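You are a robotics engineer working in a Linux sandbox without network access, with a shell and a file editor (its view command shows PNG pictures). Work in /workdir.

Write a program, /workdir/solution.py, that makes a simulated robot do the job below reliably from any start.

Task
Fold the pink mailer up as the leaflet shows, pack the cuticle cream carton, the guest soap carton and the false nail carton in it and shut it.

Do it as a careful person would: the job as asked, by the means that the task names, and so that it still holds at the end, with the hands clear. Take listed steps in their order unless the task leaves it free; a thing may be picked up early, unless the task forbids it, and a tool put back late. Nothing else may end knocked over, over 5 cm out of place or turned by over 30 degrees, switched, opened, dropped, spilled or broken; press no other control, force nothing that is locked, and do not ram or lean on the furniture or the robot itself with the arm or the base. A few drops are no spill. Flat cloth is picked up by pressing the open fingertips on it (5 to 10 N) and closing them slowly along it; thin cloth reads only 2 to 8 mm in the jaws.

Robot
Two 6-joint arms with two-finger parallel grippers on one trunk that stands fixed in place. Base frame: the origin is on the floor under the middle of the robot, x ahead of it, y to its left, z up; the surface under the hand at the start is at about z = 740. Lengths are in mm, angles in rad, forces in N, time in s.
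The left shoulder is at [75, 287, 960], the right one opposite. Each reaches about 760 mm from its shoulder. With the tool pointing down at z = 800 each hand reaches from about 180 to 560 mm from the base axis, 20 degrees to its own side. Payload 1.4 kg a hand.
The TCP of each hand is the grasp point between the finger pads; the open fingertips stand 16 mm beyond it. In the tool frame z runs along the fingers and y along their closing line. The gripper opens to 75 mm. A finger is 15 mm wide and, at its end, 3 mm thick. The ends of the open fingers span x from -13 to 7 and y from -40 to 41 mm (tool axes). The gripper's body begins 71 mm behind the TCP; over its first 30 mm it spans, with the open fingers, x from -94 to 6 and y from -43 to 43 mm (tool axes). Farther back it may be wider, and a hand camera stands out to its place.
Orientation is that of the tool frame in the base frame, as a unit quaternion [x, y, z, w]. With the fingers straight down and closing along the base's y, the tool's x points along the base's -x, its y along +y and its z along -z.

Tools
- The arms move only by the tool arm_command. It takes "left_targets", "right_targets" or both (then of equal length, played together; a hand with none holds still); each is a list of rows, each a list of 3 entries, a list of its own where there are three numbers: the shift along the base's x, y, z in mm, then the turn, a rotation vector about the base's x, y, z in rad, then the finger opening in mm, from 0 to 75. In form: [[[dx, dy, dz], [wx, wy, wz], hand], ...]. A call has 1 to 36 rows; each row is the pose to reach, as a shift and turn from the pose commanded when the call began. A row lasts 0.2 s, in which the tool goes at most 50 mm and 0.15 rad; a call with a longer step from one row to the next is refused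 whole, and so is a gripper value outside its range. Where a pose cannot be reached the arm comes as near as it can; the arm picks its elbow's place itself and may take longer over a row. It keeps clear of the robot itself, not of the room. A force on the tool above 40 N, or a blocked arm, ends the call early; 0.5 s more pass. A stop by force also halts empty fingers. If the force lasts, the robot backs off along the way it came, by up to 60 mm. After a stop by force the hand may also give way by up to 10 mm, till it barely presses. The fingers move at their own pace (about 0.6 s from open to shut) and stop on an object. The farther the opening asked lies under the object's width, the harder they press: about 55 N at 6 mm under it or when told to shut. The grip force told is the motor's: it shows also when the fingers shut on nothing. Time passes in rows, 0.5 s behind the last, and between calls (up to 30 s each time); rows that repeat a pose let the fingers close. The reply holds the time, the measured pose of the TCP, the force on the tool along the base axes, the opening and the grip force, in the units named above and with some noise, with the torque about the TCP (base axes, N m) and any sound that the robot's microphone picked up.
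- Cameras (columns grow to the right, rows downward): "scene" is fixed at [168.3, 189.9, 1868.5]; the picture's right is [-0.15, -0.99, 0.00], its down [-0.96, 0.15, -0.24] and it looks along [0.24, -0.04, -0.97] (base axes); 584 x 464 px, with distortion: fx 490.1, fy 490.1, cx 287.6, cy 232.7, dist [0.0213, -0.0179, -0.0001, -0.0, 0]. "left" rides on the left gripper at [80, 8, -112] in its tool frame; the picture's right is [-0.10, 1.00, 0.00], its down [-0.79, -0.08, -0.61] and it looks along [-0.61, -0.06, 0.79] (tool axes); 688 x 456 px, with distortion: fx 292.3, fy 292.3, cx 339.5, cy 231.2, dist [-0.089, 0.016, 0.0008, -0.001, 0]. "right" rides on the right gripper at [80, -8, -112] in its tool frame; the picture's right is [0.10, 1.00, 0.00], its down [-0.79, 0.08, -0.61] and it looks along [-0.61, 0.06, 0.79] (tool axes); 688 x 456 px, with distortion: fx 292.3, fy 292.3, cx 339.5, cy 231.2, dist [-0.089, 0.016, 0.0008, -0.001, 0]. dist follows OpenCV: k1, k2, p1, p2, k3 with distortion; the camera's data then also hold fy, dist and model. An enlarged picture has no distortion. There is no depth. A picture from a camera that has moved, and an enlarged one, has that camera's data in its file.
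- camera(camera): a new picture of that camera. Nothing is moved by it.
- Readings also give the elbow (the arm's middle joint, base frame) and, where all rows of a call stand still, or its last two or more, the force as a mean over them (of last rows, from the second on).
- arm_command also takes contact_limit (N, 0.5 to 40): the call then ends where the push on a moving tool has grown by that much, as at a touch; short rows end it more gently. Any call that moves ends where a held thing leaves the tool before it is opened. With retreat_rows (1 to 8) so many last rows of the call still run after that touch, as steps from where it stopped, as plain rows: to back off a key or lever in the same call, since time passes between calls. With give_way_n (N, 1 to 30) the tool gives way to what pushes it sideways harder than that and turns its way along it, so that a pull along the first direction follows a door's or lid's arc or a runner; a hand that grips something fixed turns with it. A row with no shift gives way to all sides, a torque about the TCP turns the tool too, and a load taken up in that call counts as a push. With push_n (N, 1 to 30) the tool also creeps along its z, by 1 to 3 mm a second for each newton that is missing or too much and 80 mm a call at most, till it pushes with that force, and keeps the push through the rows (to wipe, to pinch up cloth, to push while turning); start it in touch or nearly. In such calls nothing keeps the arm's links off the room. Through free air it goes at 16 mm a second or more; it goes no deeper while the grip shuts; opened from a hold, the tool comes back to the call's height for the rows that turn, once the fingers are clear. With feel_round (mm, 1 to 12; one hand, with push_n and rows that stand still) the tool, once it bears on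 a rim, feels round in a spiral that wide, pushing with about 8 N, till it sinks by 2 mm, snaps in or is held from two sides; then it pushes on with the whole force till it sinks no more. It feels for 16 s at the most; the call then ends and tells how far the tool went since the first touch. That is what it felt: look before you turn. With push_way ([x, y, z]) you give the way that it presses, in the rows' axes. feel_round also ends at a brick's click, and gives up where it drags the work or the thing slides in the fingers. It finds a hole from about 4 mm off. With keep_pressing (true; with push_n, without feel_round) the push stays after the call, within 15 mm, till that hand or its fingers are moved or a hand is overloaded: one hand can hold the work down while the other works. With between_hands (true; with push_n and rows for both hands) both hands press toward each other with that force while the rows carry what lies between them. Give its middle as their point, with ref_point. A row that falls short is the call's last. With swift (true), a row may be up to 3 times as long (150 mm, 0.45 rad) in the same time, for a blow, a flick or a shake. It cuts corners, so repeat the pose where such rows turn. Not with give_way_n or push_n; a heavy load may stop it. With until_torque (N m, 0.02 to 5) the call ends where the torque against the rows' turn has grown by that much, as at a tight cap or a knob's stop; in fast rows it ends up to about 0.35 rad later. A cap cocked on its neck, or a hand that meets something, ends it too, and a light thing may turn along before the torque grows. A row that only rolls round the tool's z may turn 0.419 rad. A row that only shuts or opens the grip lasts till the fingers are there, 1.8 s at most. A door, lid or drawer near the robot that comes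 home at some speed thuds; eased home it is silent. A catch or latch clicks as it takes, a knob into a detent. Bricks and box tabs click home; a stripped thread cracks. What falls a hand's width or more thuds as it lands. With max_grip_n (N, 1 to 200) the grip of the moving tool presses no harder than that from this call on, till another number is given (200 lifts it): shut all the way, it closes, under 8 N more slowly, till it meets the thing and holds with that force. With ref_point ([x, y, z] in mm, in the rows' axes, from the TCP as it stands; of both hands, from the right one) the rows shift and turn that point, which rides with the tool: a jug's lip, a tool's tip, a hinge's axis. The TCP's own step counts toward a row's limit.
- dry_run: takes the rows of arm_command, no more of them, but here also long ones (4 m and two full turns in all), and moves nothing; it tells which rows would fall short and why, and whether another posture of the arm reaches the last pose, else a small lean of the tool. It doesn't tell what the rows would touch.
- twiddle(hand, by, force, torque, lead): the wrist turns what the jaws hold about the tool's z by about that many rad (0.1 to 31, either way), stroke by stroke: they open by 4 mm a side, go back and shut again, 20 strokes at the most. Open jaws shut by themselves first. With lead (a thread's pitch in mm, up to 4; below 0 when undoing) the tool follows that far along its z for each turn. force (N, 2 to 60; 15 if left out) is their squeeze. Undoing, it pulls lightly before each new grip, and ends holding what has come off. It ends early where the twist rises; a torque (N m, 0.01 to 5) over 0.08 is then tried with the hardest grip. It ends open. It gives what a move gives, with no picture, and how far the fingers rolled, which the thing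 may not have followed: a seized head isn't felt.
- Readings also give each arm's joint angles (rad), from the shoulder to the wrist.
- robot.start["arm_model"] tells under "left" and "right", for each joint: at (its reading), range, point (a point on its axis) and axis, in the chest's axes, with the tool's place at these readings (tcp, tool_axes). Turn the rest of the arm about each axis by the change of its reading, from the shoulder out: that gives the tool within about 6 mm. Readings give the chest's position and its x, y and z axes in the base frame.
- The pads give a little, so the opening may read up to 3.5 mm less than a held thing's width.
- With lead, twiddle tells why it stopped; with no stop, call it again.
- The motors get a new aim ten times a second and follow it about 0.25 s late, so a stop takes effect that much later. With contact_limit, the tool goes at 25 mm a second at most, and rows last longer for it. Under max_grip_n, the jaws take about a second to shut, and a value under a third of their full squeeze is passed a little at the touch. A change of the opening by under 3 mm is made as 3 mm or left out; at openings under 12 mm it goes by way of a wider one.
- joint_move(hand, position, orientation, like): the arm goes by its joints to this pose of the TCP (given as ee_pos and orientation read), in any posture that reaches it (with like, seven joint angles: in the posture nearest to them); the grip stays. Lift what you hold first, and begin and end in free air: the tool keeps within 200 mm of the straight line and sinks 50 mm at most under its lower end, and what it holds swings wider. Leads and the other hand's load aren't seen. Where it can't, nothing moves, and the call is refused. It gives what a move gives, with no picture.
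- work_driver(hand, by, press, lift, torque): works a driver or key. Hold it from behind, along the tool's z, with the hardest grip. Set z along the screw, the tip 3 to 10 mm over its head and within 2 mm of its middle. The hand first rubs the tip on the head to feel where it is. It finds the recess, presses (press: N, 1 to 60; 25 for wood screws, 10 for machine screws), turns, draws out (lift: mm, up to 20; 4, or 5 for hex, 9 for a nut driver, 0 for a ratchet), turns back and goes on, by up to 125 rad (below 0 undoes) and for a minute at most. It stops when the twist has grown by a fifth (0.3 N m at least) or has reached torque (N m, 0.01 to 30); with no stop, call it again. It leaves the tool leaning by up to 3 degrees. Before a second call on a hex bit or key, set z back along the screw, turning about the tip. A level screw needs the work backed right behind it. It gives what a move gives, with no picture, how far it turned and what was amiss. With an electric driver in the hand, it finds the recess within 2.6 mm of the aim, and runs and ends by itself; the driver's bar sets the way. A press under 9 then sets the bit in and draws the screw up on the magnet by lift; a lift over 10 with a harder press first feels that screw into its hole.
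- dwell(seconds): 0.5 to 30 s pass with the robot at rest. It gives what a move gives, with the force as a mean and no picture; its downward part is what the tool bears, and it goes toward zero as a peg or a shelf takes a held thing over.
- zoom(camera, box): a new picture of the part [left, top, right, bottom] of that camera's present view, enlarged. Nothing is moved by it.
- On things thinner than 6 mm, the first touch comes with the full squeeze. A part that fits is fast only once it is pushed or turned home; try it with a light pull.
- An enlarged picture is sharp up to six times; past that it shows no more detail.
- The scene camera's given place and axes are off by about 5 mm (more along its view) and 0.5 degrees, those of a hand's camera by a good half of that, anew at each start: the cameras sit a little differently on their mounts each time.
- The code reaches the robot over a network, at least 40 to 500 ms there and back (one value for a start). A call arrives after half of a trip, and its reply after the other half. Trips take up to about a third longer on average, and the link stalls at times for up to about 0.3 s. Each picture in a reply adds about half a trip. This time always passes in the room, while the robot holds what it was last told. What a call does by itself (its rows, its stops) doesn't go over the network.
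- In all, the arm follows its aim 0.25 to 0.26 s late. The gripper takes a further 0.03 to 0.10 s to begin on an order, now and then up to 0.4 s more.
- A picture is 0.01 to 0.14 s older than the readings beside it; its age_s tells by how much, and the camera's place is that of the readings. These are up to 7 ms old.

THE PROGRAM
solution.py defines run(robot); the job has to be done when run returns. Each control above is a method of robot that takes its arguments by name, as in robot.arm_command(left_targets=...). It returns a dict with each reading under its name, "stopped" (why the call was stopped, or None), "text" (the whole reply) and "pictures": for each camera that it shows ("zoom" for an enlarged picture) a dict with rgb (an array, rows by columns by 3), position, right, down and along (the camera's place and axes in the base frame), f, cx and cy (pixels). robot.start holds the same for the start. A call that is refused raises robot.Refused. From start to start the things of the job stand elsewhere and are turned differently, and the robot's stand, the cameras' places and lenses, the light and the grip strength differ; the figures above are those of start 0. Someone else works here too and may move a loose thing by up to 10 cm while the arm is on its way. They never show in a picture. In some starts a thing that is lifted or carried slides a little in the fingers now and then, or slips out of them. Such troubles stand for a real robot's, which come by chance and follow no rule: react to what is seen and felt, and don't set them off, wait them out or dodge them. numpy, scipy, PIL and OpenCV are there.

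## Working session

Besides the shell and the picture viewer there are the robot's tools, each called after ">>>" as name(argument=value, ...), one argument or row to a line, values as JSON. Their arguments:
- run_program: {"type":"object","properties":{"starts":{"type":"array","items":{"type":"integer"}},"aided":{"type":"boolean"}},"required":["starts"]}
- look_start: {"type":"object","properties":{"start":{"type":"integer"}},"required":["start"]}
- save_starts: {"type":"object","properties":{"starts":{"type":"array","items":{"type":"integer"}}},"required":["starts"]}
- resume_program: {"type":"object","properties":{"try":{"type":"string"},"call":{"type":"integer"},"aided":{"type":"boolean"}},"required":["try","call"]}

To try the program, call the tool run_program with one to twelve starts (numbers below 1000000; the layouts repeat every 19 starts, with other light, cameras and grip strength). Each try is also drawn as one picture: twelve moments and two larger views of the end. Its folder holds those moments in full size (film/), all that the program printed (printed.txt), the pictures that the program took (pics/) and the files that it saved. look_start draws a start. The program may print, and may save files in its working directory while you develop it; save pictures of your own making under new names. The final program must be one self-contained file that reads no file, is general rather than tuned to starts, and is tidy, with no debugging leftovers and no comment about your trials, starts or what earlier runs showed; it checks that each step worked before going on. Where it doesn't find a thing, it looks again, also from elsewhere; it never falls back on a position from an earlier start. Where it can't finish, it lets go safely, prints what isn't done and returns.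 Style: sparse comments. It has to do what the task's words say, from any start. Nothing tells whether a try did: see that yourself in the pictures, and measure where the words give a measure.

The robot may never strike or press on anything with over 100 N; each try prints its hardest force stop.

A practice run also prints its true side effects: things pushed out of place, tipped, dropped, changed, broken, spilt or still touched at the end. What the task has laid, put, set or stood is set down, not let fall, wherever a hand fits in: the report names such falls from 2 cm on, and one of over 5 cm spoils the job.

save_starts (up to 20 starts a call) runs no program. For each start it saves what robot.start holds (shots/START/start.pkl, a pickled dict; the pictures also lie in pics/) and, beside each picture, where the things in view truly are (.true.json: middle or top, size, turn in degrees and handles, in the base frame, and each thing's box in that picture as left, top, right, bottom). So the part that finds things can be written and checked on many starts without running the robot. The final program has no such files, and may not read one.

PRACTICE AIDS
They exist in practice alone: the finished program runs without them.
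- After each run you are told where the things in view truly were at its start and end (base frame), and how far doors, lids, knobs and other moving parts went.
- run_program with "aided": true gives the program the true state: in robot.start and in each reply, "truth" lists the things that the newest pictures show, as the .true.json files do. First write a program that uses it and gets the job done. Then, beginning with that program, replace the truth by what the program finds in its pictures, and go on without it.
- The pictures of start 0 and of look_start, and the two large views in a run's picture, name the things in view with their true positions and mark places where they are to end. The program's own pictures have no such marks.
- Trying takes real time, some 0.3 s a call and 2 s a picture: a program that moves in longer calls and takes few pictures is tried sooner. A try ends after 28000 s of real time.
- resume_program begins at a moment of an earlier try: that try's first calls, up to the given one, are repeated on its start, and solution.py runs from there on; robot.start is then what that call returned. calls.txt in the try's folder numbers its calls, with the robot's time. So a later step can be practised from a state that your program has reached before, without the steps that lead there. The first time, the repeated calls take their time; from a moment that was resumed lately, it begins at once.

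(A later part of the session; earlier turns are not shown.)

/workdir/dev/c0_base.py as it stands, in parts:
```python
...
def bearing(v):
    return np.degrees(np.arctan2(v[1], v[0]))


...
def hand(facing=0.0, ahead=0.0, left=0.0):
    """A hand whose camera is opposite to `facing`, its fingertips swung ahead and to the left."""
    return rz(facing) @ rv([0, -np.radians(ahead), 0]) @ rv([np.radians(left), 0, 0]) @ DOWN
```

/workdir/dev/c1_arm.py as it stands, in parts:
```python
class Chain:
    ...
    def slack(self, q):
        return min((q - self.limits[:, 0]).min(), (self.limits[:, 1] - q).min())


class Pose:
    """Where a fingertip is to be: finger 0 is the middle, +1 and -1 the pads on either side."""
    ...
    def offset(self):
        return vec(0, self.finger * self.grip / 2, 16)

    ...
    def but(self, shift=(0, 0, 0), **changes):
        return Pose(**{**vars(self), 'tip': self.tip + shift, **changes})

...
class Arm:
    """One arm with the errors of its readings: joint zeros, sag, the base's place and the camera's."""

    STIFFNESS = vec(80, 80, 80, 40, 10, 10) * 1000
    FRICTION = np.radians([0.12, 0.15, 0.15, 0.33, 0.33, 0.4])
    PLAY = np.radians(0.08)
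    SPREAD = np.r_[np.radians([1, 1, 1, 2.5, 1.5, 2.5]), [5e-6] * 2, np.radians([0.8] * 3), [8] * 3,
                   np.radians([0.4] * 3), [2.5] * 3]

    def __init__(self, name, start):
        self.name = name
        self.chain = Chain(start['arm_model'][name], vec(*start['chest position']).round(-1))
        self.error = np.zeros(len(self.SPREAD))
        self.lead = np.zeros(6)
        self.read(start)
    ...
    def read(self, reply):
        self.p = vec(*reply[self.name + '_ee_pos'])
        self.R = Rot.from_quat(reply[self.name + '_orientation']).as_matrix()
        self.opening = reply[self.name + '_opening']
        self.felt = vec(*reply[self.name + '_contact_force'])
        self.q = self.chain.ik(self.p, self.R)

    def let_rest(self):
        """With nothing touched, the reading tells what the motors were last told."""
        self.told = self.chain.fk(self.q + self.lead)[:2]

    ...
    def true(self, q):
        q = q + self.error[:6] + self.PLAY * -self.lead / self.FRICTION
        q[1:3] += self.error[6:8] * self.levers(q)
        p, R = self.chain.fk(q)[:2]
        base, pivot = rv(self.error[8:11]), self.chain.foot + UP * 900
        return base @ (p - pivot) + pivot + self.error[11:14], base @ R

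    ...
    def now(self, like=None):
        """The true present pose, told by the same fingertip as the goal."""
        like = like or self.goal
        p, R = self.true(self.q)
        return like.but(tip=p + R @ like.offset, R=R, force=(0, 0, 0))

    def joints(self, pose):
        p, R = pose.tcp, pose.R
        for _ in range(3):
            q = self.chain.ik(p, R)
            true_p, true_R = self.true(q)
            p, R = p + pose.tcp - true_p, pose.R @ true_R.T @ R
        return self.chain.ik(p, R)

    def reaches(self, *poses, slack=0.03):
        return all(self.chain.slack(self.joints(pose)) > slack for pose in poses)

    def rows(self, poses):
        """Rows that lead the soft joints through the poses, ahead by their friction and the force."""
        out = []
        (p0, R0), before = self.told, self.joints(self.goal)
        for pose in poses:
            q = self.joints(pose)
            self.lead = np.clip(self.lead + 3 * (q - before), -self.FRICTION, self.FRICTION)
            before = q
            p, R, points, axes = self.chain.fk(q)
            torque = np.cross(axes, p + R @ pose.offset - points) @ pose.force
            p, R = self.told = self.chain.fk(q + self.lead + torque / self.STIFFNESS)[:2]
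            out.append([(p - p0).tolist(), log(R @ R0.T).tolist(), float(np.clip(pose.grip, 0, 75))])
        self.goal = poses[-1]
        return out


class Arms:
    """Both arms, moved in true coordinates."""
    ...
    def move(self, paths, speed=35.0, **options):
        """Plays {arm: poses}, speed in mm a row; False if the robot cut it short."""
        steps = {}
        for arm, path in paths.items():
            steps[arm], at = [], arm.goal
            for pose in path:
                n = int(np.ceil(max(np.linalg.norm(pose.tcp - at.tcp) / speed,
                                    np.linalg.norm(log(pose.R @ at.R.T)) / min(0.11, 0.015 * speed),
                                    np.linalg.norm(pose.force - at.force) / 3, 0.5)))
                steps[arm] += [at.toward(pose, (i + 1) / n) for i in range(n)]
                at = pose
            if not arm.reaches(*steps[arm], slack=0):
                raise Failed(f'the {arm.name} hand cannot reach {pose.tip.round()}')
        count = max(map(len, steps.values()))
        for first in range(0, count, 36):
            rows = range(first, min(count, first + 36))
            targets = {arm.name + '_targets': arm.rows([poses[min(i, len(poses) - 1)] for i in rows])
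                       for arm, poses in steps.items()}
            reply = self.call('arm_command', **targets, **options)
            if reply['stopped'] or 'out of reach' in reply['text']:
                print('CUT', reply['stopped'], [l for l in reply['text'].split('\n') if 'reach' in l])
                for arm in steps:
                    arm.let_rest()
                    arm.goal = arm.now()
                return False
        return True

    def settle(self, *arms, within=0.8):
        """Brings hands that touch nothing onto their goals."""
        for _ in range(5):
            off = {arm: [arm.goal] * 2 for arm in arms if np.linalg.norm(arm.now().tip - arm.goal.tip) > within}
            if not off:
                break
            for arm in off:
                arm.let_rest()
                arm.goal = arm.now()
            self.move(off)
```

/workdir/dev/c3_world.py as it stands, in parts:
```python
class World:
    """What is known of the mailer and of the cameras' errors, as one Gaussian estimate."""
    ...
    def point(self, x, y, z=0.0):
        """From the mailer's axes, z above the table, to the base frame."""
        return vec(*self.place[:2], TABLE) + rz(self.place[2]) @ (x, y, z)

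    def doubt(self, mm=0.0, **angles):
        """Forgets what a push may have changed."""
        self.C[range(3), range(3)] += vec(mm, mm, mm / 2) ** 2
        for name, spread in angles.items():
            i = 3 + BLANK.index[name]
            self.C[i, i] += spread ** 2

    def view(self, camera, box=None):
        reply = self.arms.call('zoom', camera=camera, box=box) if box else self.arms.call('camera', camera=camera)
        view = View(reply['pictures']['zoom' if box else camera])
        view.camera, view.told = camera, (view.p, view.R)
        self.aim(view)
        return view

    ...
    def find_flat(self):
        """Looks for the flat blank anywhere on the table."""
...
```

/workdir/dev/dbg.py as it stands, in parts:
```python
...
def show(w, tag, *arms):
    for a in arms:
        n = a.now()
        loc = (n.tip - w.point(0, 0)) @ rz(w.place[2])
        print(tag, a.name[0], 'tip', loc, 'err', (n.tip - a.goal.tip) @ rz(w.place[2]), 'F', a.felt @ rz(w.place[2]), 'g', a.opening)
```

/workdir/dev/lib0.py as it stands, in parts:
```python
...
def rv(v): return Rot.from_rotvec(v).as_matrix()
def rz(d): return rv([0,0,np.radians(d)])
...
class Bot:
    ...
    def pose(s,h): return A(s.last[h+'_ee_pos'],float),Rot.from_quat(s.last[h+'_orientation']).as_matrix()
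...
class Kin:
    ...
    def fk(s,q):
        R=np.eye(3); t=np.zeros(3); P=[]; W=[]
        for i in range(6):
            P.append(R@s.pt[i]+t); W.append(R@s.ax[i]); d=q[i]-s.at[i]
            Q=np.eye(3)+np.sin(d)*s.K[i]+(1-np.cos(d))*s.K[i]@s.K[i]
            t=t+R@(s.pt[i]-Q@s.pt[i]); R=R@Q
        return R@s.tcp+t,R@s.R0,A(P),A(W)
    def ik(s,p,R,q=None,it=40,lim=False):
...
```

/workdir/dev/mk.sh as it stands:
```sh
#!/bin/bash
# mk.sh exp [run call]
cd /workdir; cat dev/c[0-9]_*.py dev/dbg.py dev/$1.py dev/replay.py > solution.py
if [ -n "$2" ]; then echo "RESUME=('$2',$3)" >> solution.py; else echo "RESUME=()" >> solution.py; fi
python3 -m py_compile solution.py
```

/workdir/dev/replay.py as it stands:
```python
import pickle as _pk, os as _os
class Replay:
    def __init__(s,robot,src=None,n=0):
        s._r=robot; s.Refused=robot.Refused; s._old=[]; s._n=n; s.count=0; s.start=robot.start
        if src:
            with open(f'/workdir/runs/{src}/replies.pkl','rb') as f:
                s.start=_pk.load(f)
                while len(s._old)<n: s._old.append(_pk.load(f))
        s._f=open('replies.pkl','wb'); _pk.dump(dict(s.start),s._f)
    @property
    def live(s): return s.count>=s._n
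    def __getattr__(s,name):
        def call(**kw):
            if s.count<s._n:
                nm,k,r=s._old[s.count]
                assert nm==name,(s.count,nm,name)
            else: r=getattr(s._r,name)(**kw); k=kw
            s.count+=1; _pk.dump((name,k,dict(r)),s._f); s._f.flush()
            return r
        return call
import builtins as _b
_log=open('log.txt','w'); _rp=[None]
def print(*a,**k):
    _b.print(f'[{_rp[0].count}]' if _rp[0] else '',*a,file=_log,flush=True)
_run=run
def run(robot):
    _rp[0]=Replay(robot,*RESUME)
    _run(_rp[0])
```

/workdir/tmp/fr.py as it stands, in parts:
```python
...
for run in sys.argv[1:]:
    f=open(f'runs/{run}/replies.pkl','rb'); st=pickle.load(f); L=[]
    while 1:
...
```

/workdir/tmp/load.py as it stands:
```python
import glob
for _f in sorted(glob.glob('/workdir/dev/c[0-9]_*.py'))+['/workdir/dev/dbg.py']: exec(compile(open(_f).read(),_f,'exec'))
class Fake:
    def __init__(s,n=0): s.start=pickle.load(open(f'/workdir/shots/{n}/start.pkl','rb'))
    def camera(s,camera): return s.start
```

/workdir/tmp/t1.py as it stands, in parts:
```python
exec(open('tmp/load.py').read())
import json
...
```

```bash
cd /workdir && python3 - <<'E'
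p='/workdir/dev/c1_arm.py'
s=open(p).read()
s=s.replace('''    def settle(self''','''    def swing(self, goals):
        """Takes the hands to their goals by turning each joint evenly."""
        paths = {}
        for arm, goal in goals.items():
            a, b = arm.joints(arm.goal), arm.joints(goal)
            between = np.linspace(a, b, int(abs(b - a).max() / 0.09) + 2)[1:-1]
            paths[arm] = [goal.but(tip=p + R @ goal.offset, R=R) for p, R in map(arm.true, between)] + [goal]
        return self.move(paths, 45)

    def settle(self''')
open(p,'w').write(s)
E
cat > dev/e6.py <<'E'
PARK = {'left': Pose((230, 600, 930), hand(60), 75), 'right': Pose((290, -420, 930), hand(-25), 75)}
def peek(w, arm, pose):
    w.arms.swing({arm: pose}); w.arms.move({arm: [pose]})
    before = w.x.copy(); t0 = arm.now().tip - w.point(0, 0)
    s = w.fit(w.view(arm.name))
    print('peek', arm.name, 'share %.2f n %d mad %.2f' % w.last[:3], 'tip shift', arm.now().tip - w.point(0, 0) - t0, 'jit', w.last[3][3:])
    arm.goal = arm.now(); arm.let_rest()

def run(robot):
    A = Arms(robot); w = World(A); L, R = A.left, A.right
    A.swing({L: PARK['left'], R: PARK['right']})
    print(w.find_flat(), w.place)
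    c = w.point(0, 0)
    for d, h in (((30, 0, 200), (0, 0, 0)), ((30, 30, 110), (-50, 10, 0)), ((20, 0, 100), (40, 10, 0)), ((60, 0, 90), (0, 25, -25)), ((30, -60, 80), (-20, 10, 30)),
                 ((-30, 0, 70), (-80, 0, 20)), ((0, 60, 70), (70, 0, -20)), ((80, 0, 70), (-10, 20, 0))):
        peek(w, L, Pose(c + d, hand(*h), 0))
    print(np.degrees(L.error[:6]), L.error[11:14], L.error[17:])
    # drag test
    for turn, F in ((-20, 8), (25, 4), (-25, 15)):
        top = Pose(w.point(0, 0, 30), hand(w.place[2] - turn / 2), 75)
        A.swing({L: top}); A.settle(L); show(w, 'above', L)
        on = top.but((0, 0, -28.5)); A.move({L: [on]}, 8); show(w, 'on', L)
        on = on.but(force=(0, 0, -F)); A.move({L: [on]}); show(w, 'press', L)
        to = on.but((0, 15, 0), R=rz(turn) @ on.R); A.move({L: [to, to]}, 4); show(w, 'dragged', L)
        print('hand turned', bearing(L.now().R[:, 1]) - bearing(on.R[:, 1]))
        A.move({L: [to.but(force=(0, 0, 0)), to.but((0, 0, 100), force=(0, 0, 0))]})
        old = w.place.copy(); w.place += (0, 15, turn * 0.7); w.doubt(20); s = w.fit(w.view('left')); print('moved', s, w.place - old)
    # stiffness on the bare table
    log_ = []
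    for xy, h in (((-150, 150), (10, 0, 0)), ((100, 200), (20, 20, -25))):
        top = Pose(w.point(*xy, 30), hand(*h), 0)
        A.move({L: [L.goal.but(tip=(*L.goal.tip[:2], 850))]}); A.swing({L: top.but((0, 0, 60))}); A.move({L: [top]}); A.settle(L); show(w, 'above', L)
        on = top.but((0, 0, -30)); A.move({L: [on]}, 8); show(w, 'on', L)
        for F in ((0, 0, -5), (0, 0, -12), (0, 0, -20), (8, 0, -20), (-8, 0, -20), (0, 8, -20), (0, -8, -20), (0, 0, -10), (0, 0, 0)):
            A.move({L: [on.but(force=F)] * 3}); print(F, 'tip', L.now().tip - on.tip, 'felt', L.felt)
    A.move({L: [on.but((0, 0, 100))]}); A.swing({L: PARK['left']})
    c = w.point(0, 0)
    for d, h in (((0, -120, 170), (60, 10, 0)), ((0, -60, 100), (30, 15, 20)), ((0, -60, 100), (100, 20, -20)), ((0, 0, 90), (60, 30, 0)), ((-40, -100, 70), (0, 0, 30)), ((20, -30, 80), (130, 5, -30))):
        p = Pose(c + d, hand(*h), 0)
        if R.reaches(p): peek(w, R, p)
        else: print('no reach', d, h)
    top = Pose(w.point(0, 0, 30), hand(60, 30, 0), 0)
    A.swing({R: top}); A.settle(R); show(w, 'above', R)
    on = top.but((0, 0, -27.5)); A.move({R: [on]}, 8); show(w, 'on', R)
    for F in ((0, 0, -5), (0, 0, -12), (0, 0, -20), (0, 0, -20), (0, 0, -10), (0, 0, 0)):
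        A.move({R: [on.but(force=F)] * 3}); print(F, 'tip', R.now().tip - on.tip, 'felt', R.felt)
E
dev/mk.sh e6
```

```text
(no output)
```

>>> run_program(
  starts=[0],
)

```text
start 0: the program ran to its end; ended at 204 s after 125 calls; force stops 13, the hardest at 56 N; side effects: gift is still touched; picture: runs/013_start0/film.png
truly, at the start (base frame, mm): pink mailer middle [381.0, 204.0, 741.0], turned -89.0 degrees; cuticle cream carton middle [433.0, -132.0, 753.0], turned 134.0 degrees; pink mailer top [385.0, 204.0, 743.0], turned -89.0 degrees; guest soap carton middle [389.0, -173.0, 752.0], turned 134.0 degrees; false nail carton middle [344.0, -216.0, 752.0], turned 134.0 degrees; gift tray middle [389.0, -173.0, 746.0], turned 134.0 degrees; pink mailer right front ear middle [301.0, 95.0, 741.0], turned to -0.0 degrees (shut 90.0, open 0.0); pink mailer right inner wall middle [384.0, 15.0, 741.0], turned to -0.0 degrees (shut 90.0, open 0.0); pink mailer front wall middle [299.0, 202.0, 741.0], turned to 0.0 degrees (shut 90.0, open 0.0); pink mailer right outer wall middle [383.0, 84.0, 741.0], turned to -0.0 degrees (shut 90.0, open 0.0); pink mailer right wall top middle [383.0, 49.0, 741.0], turned to -0.0 degrees (shut 90.0, open 0.0); pink mailer right back ear middle [464.0, 97.0, 741.0], turned to 0.0 degrees (shut 90.0, open 0.0); pink mailer left front ear middle [298.0, 310.0, 741.0], turned to -0.0 degrees (shut 90.0, open 0.0); pink mailer back wall middle [464.0, 205.0, 741.0], turned to -0.0 degrees (shut 90.0, open 0.0); pink mailer left outer wall middle [379.0, 324.0, 741.0], turned to -0.0 degrees (shut 90.0, open 0.0); pink mailer left wall top middle [379.0, 358.0, 741.0], turned to -0.0 degrees (shut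 90.0, open 0.0)
truly, at the end (base frame, mm): pink mailer middle [382.0, 211.0, 741.0], turned -90.0 degrees; cuticle cream carton middle [433.0, -132.0, 753.0], turned 134.0 degrees; pink mailer top [386.0, 211.0, 743.0], turned -90.0 degrees; guest soap carton middle [389.0, -173.0, 752.0], turned 134.0 degrees; false nail carton middle [344.0, -216.0, 752.0], turned 134.0 degrees; pink mailer front wall middle [299.0, 211.0, 742.0], turned to 0.0 degrees (shut 90.0, open 0.0); pink mailer back wall middle [465.0, 211.0, 741.0], turned to 0.0 degrees (shut 90.0, open 0.0); pink mailer right outer wall middle [382.0, 91.0, 741.0], turned to 0.0 degrees (shut 90.0, open 0.0); pink mailer right front ear middle [300.0, 103.0, 742.0], turned to 0.0 degrees (shut 90.0, open 0.0); pink mailer left outer wall middle [382.0, 331.0, 742.0], turned to 0.0 degrees (shut 90.0, open 0.0); pink mailer right back ear middle [464.0, 103.0, 742.0], turned to 0.0 degrees (shut 90.0, open 0.0); pink mailer left front ear middle [300.0, 318.0, 742.0], turned to 0.0 degrees (shut 90.0, open 0.0); pink mailer left back ear middle [463.0, 319.0, 742.0], turned to 0.0 degrees (shut 90.0, open 0.0); pink mailer right wall top middle [382.0, 56.0, 742.0], turned to -0.0 degrees (shut 90.0, open 0.0); pink mailer left wall top middle [382.0, 366.0, 742.0], turned to -0.0 degrees (shut 90.0, open 0.0); pink mailer lid middle [546.0, 211.0, 741.0], turned to -0.0 degrees (shut 90.0, open 0.0)
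truly, parts that move: pink mailer right front ear turns from 90 (shut) to 0 (open) degrees: -0 at the start, -0 to -0 on the way, 0 at the end; pink mailer right inner wall turns from 90 (shut) to 0 (open) degrees: -0 at the start, -0 to -0 on the way, 0 at the end; pink mailer front wall turns from 90 (shut) to 0 (open) degrees: 0 at the start, 0 to 0 on the way, 0 at the end; pink mailer right outer wall turns from 90 (shut) to 0 (open) degrees: -0 at the start, -0 to -0 on the way, 0 at the end; pink mailer right wall top turns from 90 (shut) to 0 (open) degrees: -0 at the start, -0 to -0 on the way, -0 at the end; pink mailer right back ear turns from 90 (shut) to 0 (open) degrees: 0 at the start, 0 to 0 on the way, 0 at the end; pink mailer left front ear turns from 90 (shut) to 0 (open) degrees: -0 at the start, -0 to -0 on the way, 0 at the end; pink mailer back wall turns from 90 (shut) to 0 (open) degrees: -0 at the start, -0 to -0 on the way, 0 at the end
```

```bash
cd /workdir && cat > dev/lg.sh <<'E'
#!/bin/bash
# lg.sh [from_call]: log of the newest run
d=$(ls -dt /workdir/runs/*/ | head -1); echo $d
awk -v n=${1:-0} '{ if (match($0,/^\[[0-9]+\]/)) c=substr($0,2,RLENGTH-2)+0; if (c>=n) print }' $d/log.txt | cut -c1-220; tail -5 $d/printed.txt 2>/dev/null | cut -c1-200
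E
chmod +x dev/lg.sh; dev/lg.sh
```

```text
/workdir/runs/013_start0/
[2] 0.8156565656565656 [386.4 208.7   1.3]
[5] peek left share 0.71 n 300 mad 0.28 tip shift [ 5.2  3.8 -3.3] jit [ 0.  0. -0.]
[8] peek left share 0.69 n 301 mad 0.20 tip shift [0.1 0.3 0.4] jit [-0. -0. -0.]
[11] peek left share 0.67 n 293 mad 0.25 tip shift [-1.6  1.7  0.1] jit [-0.1  0.3 -0.5]
[14] peek left share 0.72 n 216 mad 0.24 tip shift [-0.1 -1.5  0.8] jit [ 0.  -0.3 -0.5]
[17] peek left share 0.64 n 255 mad 0.23 tip shift [-0.2  0.1  0.3] jit [ 0.1  0.2 -0.1]
[20] peek left share 0.58 n 276 mad 0.17 tip shift [ 0.3 -0.7  1.4] jit [0.4 0.  0.2]
[24] peek left share 0.73 n 237 mad 0.21 tip shift [0.9 0.4 0.9] jit [ 0.7 -0.5  0.5]
[27] peek left share 0.64 n 213 mad 0.25 tip shift [ 0.   0.1 -0. ] jit [-0.1  0.3 -0.4]
[27] [ 0.4  0.1  0.5  0.3 -1.   0.5] [4.7 1.8 0.9] [ 0.  -1.8  3.8]
[32] above l tip [-0.3 -0.3 30.6] err [-0.3 -0.3  0.6] F [-2.6  1.   1.4] g 74.5
[33] on l tip [-2.8 -0.1  3.8] err [-2.8 -0.1  2.3] F [1.  0.1 8.5] g 74.1
[34] press l tip [-7.5  0.9 -0.2] err [-7.5  0.9 -1.7] F [ 5.7  3.1 30. ] g 74.1
[35] dragged l tip [-17.3   5.9   1.4] err [-17.6  -9.1  -0.1] F [ 1.  -7.6 28.8] g 73.3
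[35] hand turned -17.095787789210206
[37] moved 0.6267806267806267 [-0.7  2.1 -0.3]
[43] above l tip [-2.3  1.  29.6] err [-2.3  1.  -0.4] F [ 0.3 -0.2  1.9] g 74.5
[44] on l tip [-3.4  1.1  3.4] err [-3.4  1.1  1.9] F [-0.9  1.5 10.8] g 74.1
[45] press l tip [-5.   1.2  2.4] err [-5.   1.2  0.9] F [ 4.2  3.4 20.4] g 74.1
[46] dragged l tip [7.9 6.5 3. ] err [ 7.7 -8.5  1.5] F [ 1.9 -5.1 17.7] g 73.7
[46] hand turned 25.310294966610357
[48] moved 0.0 [ 0.  15.  17.5]
[54] above l tip [-0.3  0.5 29.7] err [-0.3  0.5 -0.3] F [ 2.   0.1 -2.5] g 74.5
[55] on l tip [-1.6  1.6  4.2] err [-1.6  1.6  2.7] F [0.1 0.7 5.3] g 74.5
[56] CUT stopped in row 5 (left hand): the force on the tool passed its limit at 46 N (the readings are from after the stop); the commanded pose is now the measured one []
[56] press l tip [-2.6  1.7  3.6] err [0. 0. 0.] F [ 0.5 -0.9  7.5] g 74.1
[57] CUT stopped in row 9 (left hand): the force on the tool passed its limit at 44 N (the readings are from after the stop); the commanded pose is now the measured one []
[57] dragged l tip [-13.8   6.9   4.5] err [0. 0. 0.] F [-0.9 -1.5  6.8] g 74.1
[57] hand turned -20.531561184985435
[59] moved 0.6350574712643678 [ -1.6 -11.2 -17.8]
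[67] above l tip [-150.6  149.3   30.1] err [-0.6 -0.7  0.1] F [0.5 0.3 0. ] g 0.0
[68] on l tip [-152.2  147.4    2. ] err [-2.2 -2.6  2. ] F [-0.3  0.9  1.1] g 0.0
[69] (0, 0, -5) tip [-1.  -2.1  1.1] felt [-0.9  1.1 12.1]
[70] CUT None ["left hand out of reach, approached as far as the arm can: row 2 (row 2: the arm would meet the robot's body; short by 4.0 mm and 0.017 rad)"]
[70] (0, 0, -12) tip [-1.  -2.1  1.1] felt [-0.6  0.4 12.1]
[71] CUT None ["left hand out of reach, approached as far as the arm can: row 2 (row 2: the arm would meet the robot's body; short by 4.0 mm and 0.017 rad)"]
[71] (0, 0, -20) tip [-0.8 -3.   1.1] felt [ 0.   0.5 12.5]
[72] CUT None ["left hand out of reach, approached as far as the arm can: row 1 (row 1: the arm would meet the robot's body; short by 4.0 mm and 0.017 rad)"]
[72] (8, 0, -20) tip [-0.7 -3.   1.1] felt [-0.2  1.1 12.6]
[73] CUT None ["left hand out of reach, approached as far as the arm can: row 1 (row 1: the arm would meet the robot's body; short by 7.0 mm and 0.017 rad)"]
[73] (-8, 0, -20) tip [-0.7 -3.   1.1] felt [ 0.1 -0.5 12.5]
[74] CUT None ["left hand out of reach, approached as far as the arm can: row 1 (row 1: the arm would meet the robot's body; short by 4.0 mm and 0.017 rad)"]
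[74] (0, 8, -20) tip [-0.7 -3.   1.1] felt [-0.5  1.  12.6]
[75] CUT None ["left hand out of reach, approached as far as the arm can: row 1 (row 1: the arm would meet the robot's body; short by 5.0 mm and 0.017 rad)"]
[75] (0, -8, -20) tip [-0.7 -3.   1.1] felt [ 0.2  1.3 12.4]
[76] CUT None ["left hand out of reach, approached as far as the arm can: row 2 (row 2: the arm would meet the robot's body; short by 4.0 mm and 0.017 rad)"]
[76] (0, 0, -10) tip [-0.8 -3.   1.1] felt [-0.2  0.9 13.1]
[77] CUT None ["left hand out of reach, approached as far as the arm can: row 1 (row 1: the arm would meet the robot's body; short by 3.0 mm and 0.017 rad)"]
[77] (0, 0, 0) tip [-0.8 -3.   1.1] felt [-0.3  0.4 12.2]
[85] above l tip [100.  200.   30.4] err [-0.   0.   0.4] F [-0.7 -0.2  1.2] g 0.0
[86] on l tip [100.  199.1   4.6] err [ 0.  -0.9  4.6] F [-5.6  1.5 11.3] g 0.0
[87] (0, 0, -5) tip [-1.7 -1.3  1.1] felt [-6.9  6.9 28.2]
[88] CUT stopped in row 4 (left hand): the force on the tool passed its limit at 47 N (the readings are from after the stop); the commanded pose is now the measured one []
[88] (0, 0, -12) tip [-0.5 -3.3  3.8] felt [-4.9  2.3 15.2]
[89] CUT stopped in row 6 (left hand): the force on the tool passed its limit at 48 N (the readings are from after the stop); the commanded pose is now the measured one []
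[89] (0, 0, -20) tip [-1.6 -4.9  2.7] felt [-3.   4.3 14.4]
[90] CUT stopped in row 6 (left hand): the force on the tool passed its limit at 46 N (the readings are from after the stop); the commanded pose is now the measured one []
[90] (8, 0, -20) tip [-0.6 -4.8  3.3] felt [-2.8  4.2 14.2]
[91] CUT stopped in row 5 (left hand): the force on the tool passed its limit at 55 N (the readings are from after the stop); the commanded pose is now the measured one []
[91] (-8, 0, -20) tip [-1.  -4.1  2.7] felt [-6.2  5.  15.5]
[92] CUT stopped in row 7 (left hand): the force on the tool passed its limit at 46 N (the readings are from after the stop); the commanded pose is now the measured one []
[92] (0, 8, -20) tip [-1.8 -2.9  2.1] felt [-2.5  4.2 14.2]
[93] CUT stopped in row 5 (left hand): the force on the tool passed its limit at 55 N (the readings are from after the stop); the commanded pose is now the measured one []
[93] (0, -8, -20) tip [-1.2 -5.6  2.6] felt [-3.8  4.9 14.5]
[94] CUT stopped in row 5 (left hand): the force on the tool passed its limit at 48 N (the readings are from after the stop); the commanded pose is now the measured one []
[94] (0, 0, -10) tip [-1.1 -4.8  2.6] felt [-3.5  4.8 15.3]
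[95] (0, 0, 0) tip [-1. -5.  2.] felt [-3.6  6.  16.8]
[97] no reach (0, -120, 170) (60, 10, 0)
[100] peek right share 0.62 n 330 mad 0.16 tip shift [ 2.7 -5.7 -7.4] jit [0. 0. 0.]
[103] peek right share 0.70 n 307 mad 0.22 tip shift [ 2.6 -1.1  0.1] jit [ 0.1 -0.1 -0. ]
[106] peek right share 0.81 n 243 mad 0.18 tip shift [-0.6  0.1 -0.5] jit [-0.2 -0.4  0.3]
[109] peek right share 0.53 n 396 mad 0.21 tip shift [-0.4 -0.9  0.3] jit [ 0.3 -0.4 -0. ]
[112] peek right share 0.58 n 259 mad 0.27 tip shift [-0.2 -0.5 -0.2] jit [-0.2  0.  -0.4]
[118] above r tip [ 0.4  0.1 30.6] err [0.4 0.1 0.6] F [-0.8  0.3  1.2] g 0.0
[119] on r tip [-0.5 -2.   5.3] err [-0.5 -2.   2.8] F [-1.4 -2.3  7.4] g 0.0
[120] (0, 0, -5) tip [-1.2 -2.1 -3.8] felt [-4.3 -7.8 29.9]
[121] CUT stopped in row 4 (right hand): the force on the tool passed its limit at 54 N (the readings are from after the stop); the commanded pose is now the measured one []
[121] (0, 0, -12) tip [1.2 2.  0.6] felt [-5.2 -7.5 13.5]
[122] CUT stopped in row 5 (right hand): the force on the tool passed its limit at 53 N (the readings are from after the stop); the commanded pose is now the measured one []
[122] (0, 0, -20) tip [ 0.3  1.7 -1.8] felt [ 0.  -1.7 16. ]
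[123] CUT stopped in row 5 (right hand): the force on the tool passed its limit at 56 N (the readings are from after the stop); the commanded pose is now the measured one []
[123] (0, 0, -20) tip [-0.1  1.8 -2.3] felt [-2.9 -6.2 14.9]
[124] CUT stopped in row 5 (right hand): the force on the tool passed its limit at 48 N (the readings are from after the stop); the commanded pose is now the measured one []
[124] (0, 0, -10) tip [ 0.4  1.8 -2. ] felt [-1.6 -3.5 14.8]
[125] (0, 0, 0) tip [ 1.   1.7 -1.4] felt [-5.  -7.6 13.8]
```

```bash
cd /workdir && cat > tmp/stiff.py <<'E'
exec(open('tmp/load.py').read())
import sys
np.set_printoptions(precision=2)
def replies(run):
    f=open(f'runs/{run}/replies.pkl','rb'); st=pickle.load(f); L=[]
    while 1:
        try: L.append(pickle.load(f))
        except EOFError: return st,L
st,L=replies(sys.argv[1])
for h in ('left','right'):
    a=Arm(h,st); cp,cR=a.p,a.R; D=[]
    for i,(nm,k,r) in enumerate(L):
        if nm!='arm_command': continue
        a.read(r)
        if h+'_targets' not in k: continue
        row=k[h+'_targets'][-1]; cp=cp+row[0]; cR=rv(row[1])@cR
        if r['stopped'] or 'out of reach' in r['text']: cp,cR=a.p,a.R; continue
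        p,R,P,W=a.chain.fk(a.q); F=a.felt; T=np.array(r[h+'_ft_torque'])
        e=np.degrees(a.chain.ik(cp,cR)-a.q); tau=-(np.cross(W,p-P)@F/1000+W@T)
        if np.linalg.norm(F)>8 and not 70<=i+1<=84 and not 88<=i+1<=96 and i<121: print(i+1,h[0],'e',e,'tau',tau,'k',(tau/np.radians(e)).round())
E
python3 tmp/stiff.py 013_start0
```

```text
33 l e [-0.17  0.31  0.56 -1.56  0.32  0.49] tau [-0.09  3.    1.79  0.03  0.35  0.04] k [ 30. 556. 184.  -1.  63.   5.]
34 l e [-0.25  1.68  0.8  -1.7   1.3   0.59] tau [-1.56 10.43  6.37  0.01  0.07  0.11] k [351. 356. 454.  -0.   3.  11.]
35 l e [ 0.4   1.15  1.01 -3.27  2.64 -3.5 ] tau [ 2.14  9.27  5.09 -0.81  0.51 -0.46] k [307. 461. 287.  14.  11.   8.]
44 l e [-0.07  0.49  0.23 -1.27  0.15  0.28] tau [-0.38  3.16  1.1  -0.72  0.21  0.07] k [332. 369. 279.  33.  80.  15.]
45 l e [-0.08  1.33  0.42 -1.42  0.32  0.31] tau [-1.59  6.91  4.12 -0.21  0.04  0.11] k [1085.  297.  563.    9.    8.   20.]
46 l e [ 0.36  1.25  0.64  1.25  2.3  -0.03] tau [ 1.71  5.98  3.76 -0.05  0.61 -0.03] k [270. 275. 335.  -2.  15.  55.]
69 l e [ 0.01  0.87  0.36 -1.63 -1.32 -0.34] tau [-0.27  1.91  0.89 -0.53 -0.28  0.03] k [-1479.   125.   140.    19.    12.    -5.]
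86 l e [-0.19  0.53 -0.04 -0.95  0.51 -0.49] tau [-1.21  3.45  0.52 -0.87  0.25 -0.14] k [ 367.  376. -670.   53.   28.   17.]
87 l e [-0.67  1.16  0.92 -0.74  3.68 -0.88] tau [-3.56 10.49  4.62 -0.12  0.67 -0.17] k [306. 520. 289.   9.  10.  11.]
104 r e [-0.37  0.73 -1.18  1.15  0.75 -0.41] tau [ 0.11 -0.66 -1.84 -1.85  0.06  0.01] k [-17. -52.  89. -92.   5.  -1.]
105 r e [-0.39  0.52 -0.8   0.86  0.81 -0.07] tau [ 0.08 -1.18 -2.12 -1.92  0.09 -0.  ] k [ -12. -129.  152. -128.    6.    1.]
115 r e [-0.45 -0.39 -0.05 -0.64  0.3   1.33] tau [-0.51  0.47  1.71  1.59 -0.17  0.07] k [   65.   -69. -2121.  -142.   -33.     3.]
116 r e [-0.35  0.01  0.56 -0.02  0.75  1.15] tau [ 0.39 -1.3  -2.22 -1.78  0.11  0.06] k [  -64. -7393.  -227.  4447.     9.     3.]
120 r e [-0.29  1.59  1.98 -0.87  0.15  0.28] tau [ 0.16 15.33  7.14  0.57  0.04 -0.05] k [-31. 551. 207. -38.  14. -11.]
```

```bash
cd /workdir && python3 - <<'E'
p='/workdir/dev/c1_arm.py'
s=open(p).read()
s=s.replace("STIFFNESS = vec(80, 80, 80, 40, 10, 10) * 1000","GIVE = 1e-3 / vec(330, 330, 330, 17, 11.5, 11.5)\n    FLEX = 1e-3 / 1100")
s=s.replace("[5e-6] * 2","[1e-5] * 2").replace("self.finger * self.grip / 2, 16)","self.finger * self.grip / 2, 18)")
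s=s.replace('''        p, R = self.true(self.q)
        return like.but(''','''        p, R = self.true(self.q - self.FLEX * self.torque(self.q, like))
        return like.but(''')
s=s.replace('''    def joints(self, pose):''','''    def torque(self, q, pose):
        p, R, points, axes = self.chain.fk(q)
        return np.cross(axes, p + R @ pose.offset - points) @ pose.force

    def joints(self, pose):''')
s=s.replace('''            p, R, points, axes = self.chain.fk(q)
            torque = np.cross(axes, p + R @ pose.offset - points) @ pose.force
            p, R = self.told = self.chain.fk(q + self.lead + torque / self.STIFFNESS)[:2]
''','''            p, R = self.told = self.chain.fk(q + self.lead + (self.GIVE + self.FLEX) * self.torque(q, pose))[:2]
''')
s=s.rstrip()+'''

    def press(self, arm, pose, newtons):
        """Sets the fingertips down where the pose says and presses; gives the height they found."""
        self.move({arm: [pose.but(UP * 12)]})
        self.settle(arm)
        self.move({arm: [pose.but(UP * 2), pose.but(UP, force=-UP * newtons)]}, 6)
        for _ in range(4):
            sink = arm.now().tip[2] - arm.goal.tip[2]
            if abs(sink) < 0.6:
                break
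            self.move({arm: [arm.goal.but(UP * sink)]})
        return arm.goal.tip[2] - pose.tip[2]

    def release(self, arm, shift):
        at = arm.now()
        self.move({arm: [at, at.but(shift)]}, 20)


'''
open(p,'w').write(s)
E
cat > dev/common.py <<'E'
PARK = {'left': Pose((230, 600, 930), hand(60), 75), 'right': Pose((290, -420, 930), hand(-25), 75)}
def peek(w, arm, pose):
    w.arms.swing({arm: pose}); w.arms.move({arm: [pose]})
    s = w.fit(w.view(arm.name))
    if s < 0.45: print('peek', arm.name, 'share %.2f n %d mad %.2f' % w.last[:3])
    arm.goal = arm.now(); arm.let_rest()
def cal_left(w):
    c = w.point(0, 0)
    for d, h in (((30, 0, 200), (0, 0, 0)), ((30, 30, 110), (-50, 10, 0)), ((20, 0, 100), (40, 10, 0)), ((60, 0, 90), (0, 25, -25)), ((30, -60, 80), (-20, 10, 30)),
                 ((-30, 0, 70), (-80, 0, 20)), ((0, 60, 70), (70, 0, -20)), ((80, 0, 70), (-10, 20, 0))):
        peek(w, w.arms.left, Pose(c + d, hand(*h), 0))
def cal_right(w):
    c = w.point(0, 0); R = w.arms.right
    for d, h in (((0, -140, 150), (60, 15, 0)), ((0, -60, 100), (30, 15, 20)), ((0, -60, 100), (100, 20, -20)), ((0, 0, 90), (60, 35, 0)), ((-40, -100, 70), (0, 0, 30)), ((20, -30, 80), (130, 5, -35))):
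        p = Pose(c + d, hand(*h), 0)
        if R.reaches(p): peek(w, R, p)
        else: print('no reach', d, h)
E
sed -i 's#dev/dbg.py dev/\$1.py#dev/dbg.py dev/common.py dev/$1.py#' dev/mk.sh
cat > dev/e7.py <<'E'
import re
def run(robot):
    A = Arms(robot); w = World(A); L, R = A.left, A.right
    A.swing({L: PARK['left'], R: PARK['right']})
    print(w.find_flat(), w.place)
    cal_left(w)
    def check(guess):
        A.release(L, (0, 0, 60)); A.swing({L: Pose(w.point(30, 0, 170), hand(0), 75)})
        old = w.place.copy(); w.find_flat(); s = w.fit(w.view('left')); print('   moved', '%.2f' % s, w.place - old)
    for F, d in ((8, (0, 40, 0)), (15, (20, 0, 0))):
        on = Pose(w.point(0, 0, BOARD), hand(0), 0)
        A.swing({L: on.but(UP * 40)}); print('height', A.press(L, on, F)); show(w, 'press', L)
        on = L.goal
        for k in (0.5, 1): A.move({L: [on.but(np.array(d) * k)]}, 4); show(w, 'drag', L)
        check(d)
    for xy, face, grip, turn in (((-82, 107), 52, 62, -30), ((0, 188), -65, 75, 30)):
        on = Pose(w.point(*xy, BOARD), hand(w.place[2] + face), grip)
        A.swing({L: on.but(UP * 40)}); print('height', A.press(L, on, 10)); show(w, 'press', L)
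        on = L.goal; A.move({L: [on.but(R=rz(turn) @ on.R)] * 2}, 4); show(w, 'turn', L); print(bearing(L.now().R[:, 1]) - bearing(on.R[:, 1]))
        check(0)
    A.swing({L: Pose((400, 300, 850), hand(0), 75)})
    for hh in ((0, 0, 0), (0, 25, 0), (-90, 0, 0), (-90, 0, 18), (-90, 0, 35), (90, 0, -18), (-110, 0, 18), (70, 0, -18), (-45, 25, 0), (45, 25, 0)):
        o = []
        for y in (150, 230, 300, 370):
            rows = []; p0, R0 = L.told; xs = np.arange(360, 150, -6)
            for x in xs:
                P = Pose((x, y, 745), hand(*hh), 75); rows.append([(P.tcp - p0).tolist(), log(P.R @ R0.T).tolist(), 75])
            t = robot.dry_run(left_targets=rows)['text']; m = re.search(r'\(row (\d+): ([^;]*)', t)
            if m:
                x = xs[int(m.group(1)) - 1]; q = L.chain.ik(Pose((x, y, 745), hand(*hh), 75).tcp, hand(*hh))
                o.append(f"{x} {m.group(2)[-10:]} {L.chain.slack(q):.2f}")
            else: o.append('-')
        print(hh, o)
E
dev/mk.sh e7
```

```text
(no output)
```

>>> run_program(
  starts=[0],
)

```text
start 0: the program ran to its end; ended at 150 s after 126 calls; force stops 0; side effects: none; picture: runs/014_start0/film.png
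truly, at the start (base frame, mm): pink mailer middle [381.0, 204.0, 741.0], turned -89.0 degrees; cuticle cream carton middle [433.0, -132.0, 753.0], turned 134.0 degrees; pink mailer top [385.0, 204.0, 743.0], turned -89.0 degrees; guest soap carton middle [389.0, -173.0, 752.0], turned 134.0 degrees; false nail carton middle [344.0, -216.0, 752.0], turned 134.0 degrees; gift tray middle [389.0, -173.0, 746.0], turned 134.0 degrees; pink mailer right front ear middle [301.0, 95.0, 741.0], turned to -0.0 degrees (shut 90.0, open 0.0); pink mailer right inner wall middle [384.0, 15.0, 741.0], turned to -0.0 degrees (shut 90.0, open 0.0); pink mailer front wall middle [299.0, 202.0, 741.0], turned to 0.0 degrees (shut 90.0, open 0.0); pink mailer right outer wall middle [383.0, 84.0, 741.0], turned to -0.0 degrees (shut 90.0, open 0.0); pink mailer right wall top middle [383.0, 49.0, 741.0], turned to -0.0 degrees (shut 90.0, open 0.0); pink mailer right back ear middle [464.0, 97.0, 741.0], turned to 0.0 degrees (shut 90.0, open 0.0); pink mailer left front ear middle [298.0, 310.0, 741.0], turned to -0.0 degrees (shut 90.0, open 0.0); pink mailer back wall middle [464.0, 205.0, 741.0], turned to -0.0 degrees (shut 90.0, open 0.0); pink mailer left outer wall middle [379.0, 324.0, 741.0], turned to -0.0 degrees (shut 90.0, open 0.0); pink mailer left wall top middle [379.0, 358.0, 741.0], turned to -0.0 degrees (shut 90.0, open 0.0)
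truly, at the end (base frame, mm): pink mailer middle [381.0, 225.0, 742.0], turned -90.0 degrees; cuticle cream carton middle [433.0, -132.0, 753.0], turned 134.0 degrees; pink mailer top [385.0, 225.0, 743.0], turned -90.0 degrees; guest soap carton middle [389.0, -173.0, 752.0], turned 134.0 degrees; false nail carton middle [344.0, -216.0, 752.0], turned 134.0 degrees; pink mailer left outer wall middle [381.0, 345.0, 742.0], turned to 0.0 degrees (shut 90.0, open 0.0); pink mailer left back ear middle [463.0, 332.0, 742.0], turned to 0.0 degrees (shut 90.0, open 0.0); pink mailer left wall top middle [381.0, 380.0, 742.0], turned to -0.0 degrees (shut 90.0, open 0.0); pink mailer back wall middle [465.0, 225.0, 742.0], turned to -0.0 degrees (shut 90.0, open 0.0); pink mailer left front ear middle [300.0, 333.0, 742.0], turned to 0.0 degrees (shut 90.0, open 0.0); pink mailer left inner wall middle [381.0, 414.0, 741.0], turned to 0.0 degrees (shut 90.0, open 0.0); pink mailer front wall middle [299.0, 225.0, 742.0], turned to -0.0 degrees (shut 90.0, open 0.0); pink mailer left lid wing middle [546.0, 325.0, 742.0], turned to 0.0 degrees (shut 90.0, open 0.0); pink mailer lid middle [546.0, 225.0, 742.0], turned to 0.0 degrees (shut 90.0, open 0.0); pink mailer right back ear middle [463.0, 117.0, 742.0], turned to 0.0 degrees (shut 90.0, open 0.0); pink mailer right outer wall middle [381.0, 105.0, 742.0], turned to 0.0 degrees (shut 90.0, open 0.0)
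truly, parts that move: pink mailer right front ear turns from 90 (shut) to 0 (open) degrees: -0 at the start, -0 to -0 on the way, 0 at the end; pink mailer right inner wall turns from 90 (shut) to 0 (open) degrees: -0 at the start, -0 to -0 on the way, -0 at the end; pink mailer front wall turns from 90 (shut) to 0 (open) degrees: 0 at the start, 0 to 0 on the way, -0 at the end; pink mailer right outer wall turns from 90 (shut) to 0 (open) degrees: -0 at the start, -0 to -0 on the way, 0 at the end; pink mailer right wall top turns from 90 (shut) to 0 (open) degrees: -0 at the start, -0 to -0 on the way, -0 at the end; pink mailer right back ear turns from 90 (shut) to 0 (open) degrees: 0 at the start, 0 to 0 on the way, 0 at the end; pink mailer left front ear turns from 90 (shut) to 0 (open) degrees: -0 at the start, -0 to -0 on the way, 0 at the end; pink mailer back wall turns from 90 (shut) to 0 (open) degrees: -0 at the start, -0 to -0 on the way, -0 at the end
```

```bash
cd /workdir && dev/lg.sh
```

```text
/workdir/runs/014_start0/
[2] 0.8131313131313131 [386.3 208.3   1.3]
[36] height 0.063494387318201
[36] press l tip [-2.  -1.9  2.8] err [-2.  -1.9 -0.1] F [ 2.1 -0.6 11.8] g 0.0
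[37] drag l tip [-1.4  6.4  2.3] err [ -1.9 -13.6  -0.6] F [ 2.  -4.6  8.1] g 0.0
[38] drag l tip [-0.5 26.   2.5] err [ -1.4 -14.   -0.4] F [ 1.8 -3.3  9.8] g 0.0
[42]    moved 0.72 [ 0.1 20.4 -0.8]
[51] height 0.04108748306032339
[51] press l tip [2.4 0.  2.7] err [ 2.4  0.  -0.1] F [ 3.5  0.5 19.4] g 0.0
[52] drag l tip [3.  1.1 2.7] err [-7.   1.2 -0.1] F [-3.6 -0.7 12. ] g 0.0
[53] drag l tip [3.5 1.6 2.6] err [-16.5   1.8  -0.2] F [-5.3 -0.9 13.4] g 0.0
[57]    moved 0.72 [-0.1 -0.1  0. ]
[66] height -0.5693288910989622
[66] press l tip [-84.  106.2   1.8] err [-2.  -0.8 -0.4] F [-0.8  1.3 13.5] g 61.6
[67] turn l tip [-71.8 111.3   2.4] err [10.2  4.3  0.2] F [ 2.1  5.6 15.7] g 61.6
[67] -29.481554430678244
[71]    moved 0.70 [-0.1 -0.7 -0.1]
[80] height 0.2671607610330966
[80] press l tip [ -2.1 186.2   3. ] err [-2.1 -1.8 -0.1] F [-1.8  0.6 14.6] g 74.9
[81] turn l tip [  9.7 177.    3.2] err [  9.7 -11.    0.1] F [ 0.6 -5.8 17.6] g 74.5
[81] 28.864268733325524
[85]    moved 0.72 [ 0.2  0.3 -0. ]
[90] (0, 0, 0) ["162 bot's body 0.14", "192 bot's body 0.06", "198 bot's body 0.03", "186 bot's body 0.04"]
[94] (0, 25, 0) ["312 bot's body 0.24", "312 bot's body 0.08", "312 bot's body 0.03", "312 bot's body 0.08"]
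[98] (-90, 0, 0) ["222 bot's body 0.32", "222 bot's body 0.09", "222 bot's body -0.03", "222 bot's body -0.04"]
[102] (-90, 0, 18) ["246 bot's body 0.17", "246 bot's body -0.09", "246 bot's body -0.25", "246 bot's body -0.27"]
[106] (-90, 0, 35) ["270 bot's body 0.07", "270 bot's body -0.23", '300  shoulder) -0.32', '306  shoulder) -0.32']
[110] (90, 0, -18) ['294  shoulder) -0.03', "246 bot's body -0.27", "246 bot's body -0.25", "246 bot's body -0.09"]
[114] (-110, 0, 18) ["270 bot's body 0.10", "270 bot's body -0.12", "270 bot's body -0.22", '354  shoulder) -0.05']
[118] (70, 0, -18) ["240 bot's body -0.13", "240 bot's body -0.23", "240 bot's body -0.16", "240 bot's body 0.02"]
[122] (-45, 25, 0) ["264 bot's body 0.03", "264 bot's body -0.08", "264 bot's body -0.06", "234 bot's body -0.02"]
[126] (45, 25, 0) ["282 bot's body 0.36", "282 bot's body 0.13", "282 bot's body 0.01", "282 bot's body -0.01"]
```

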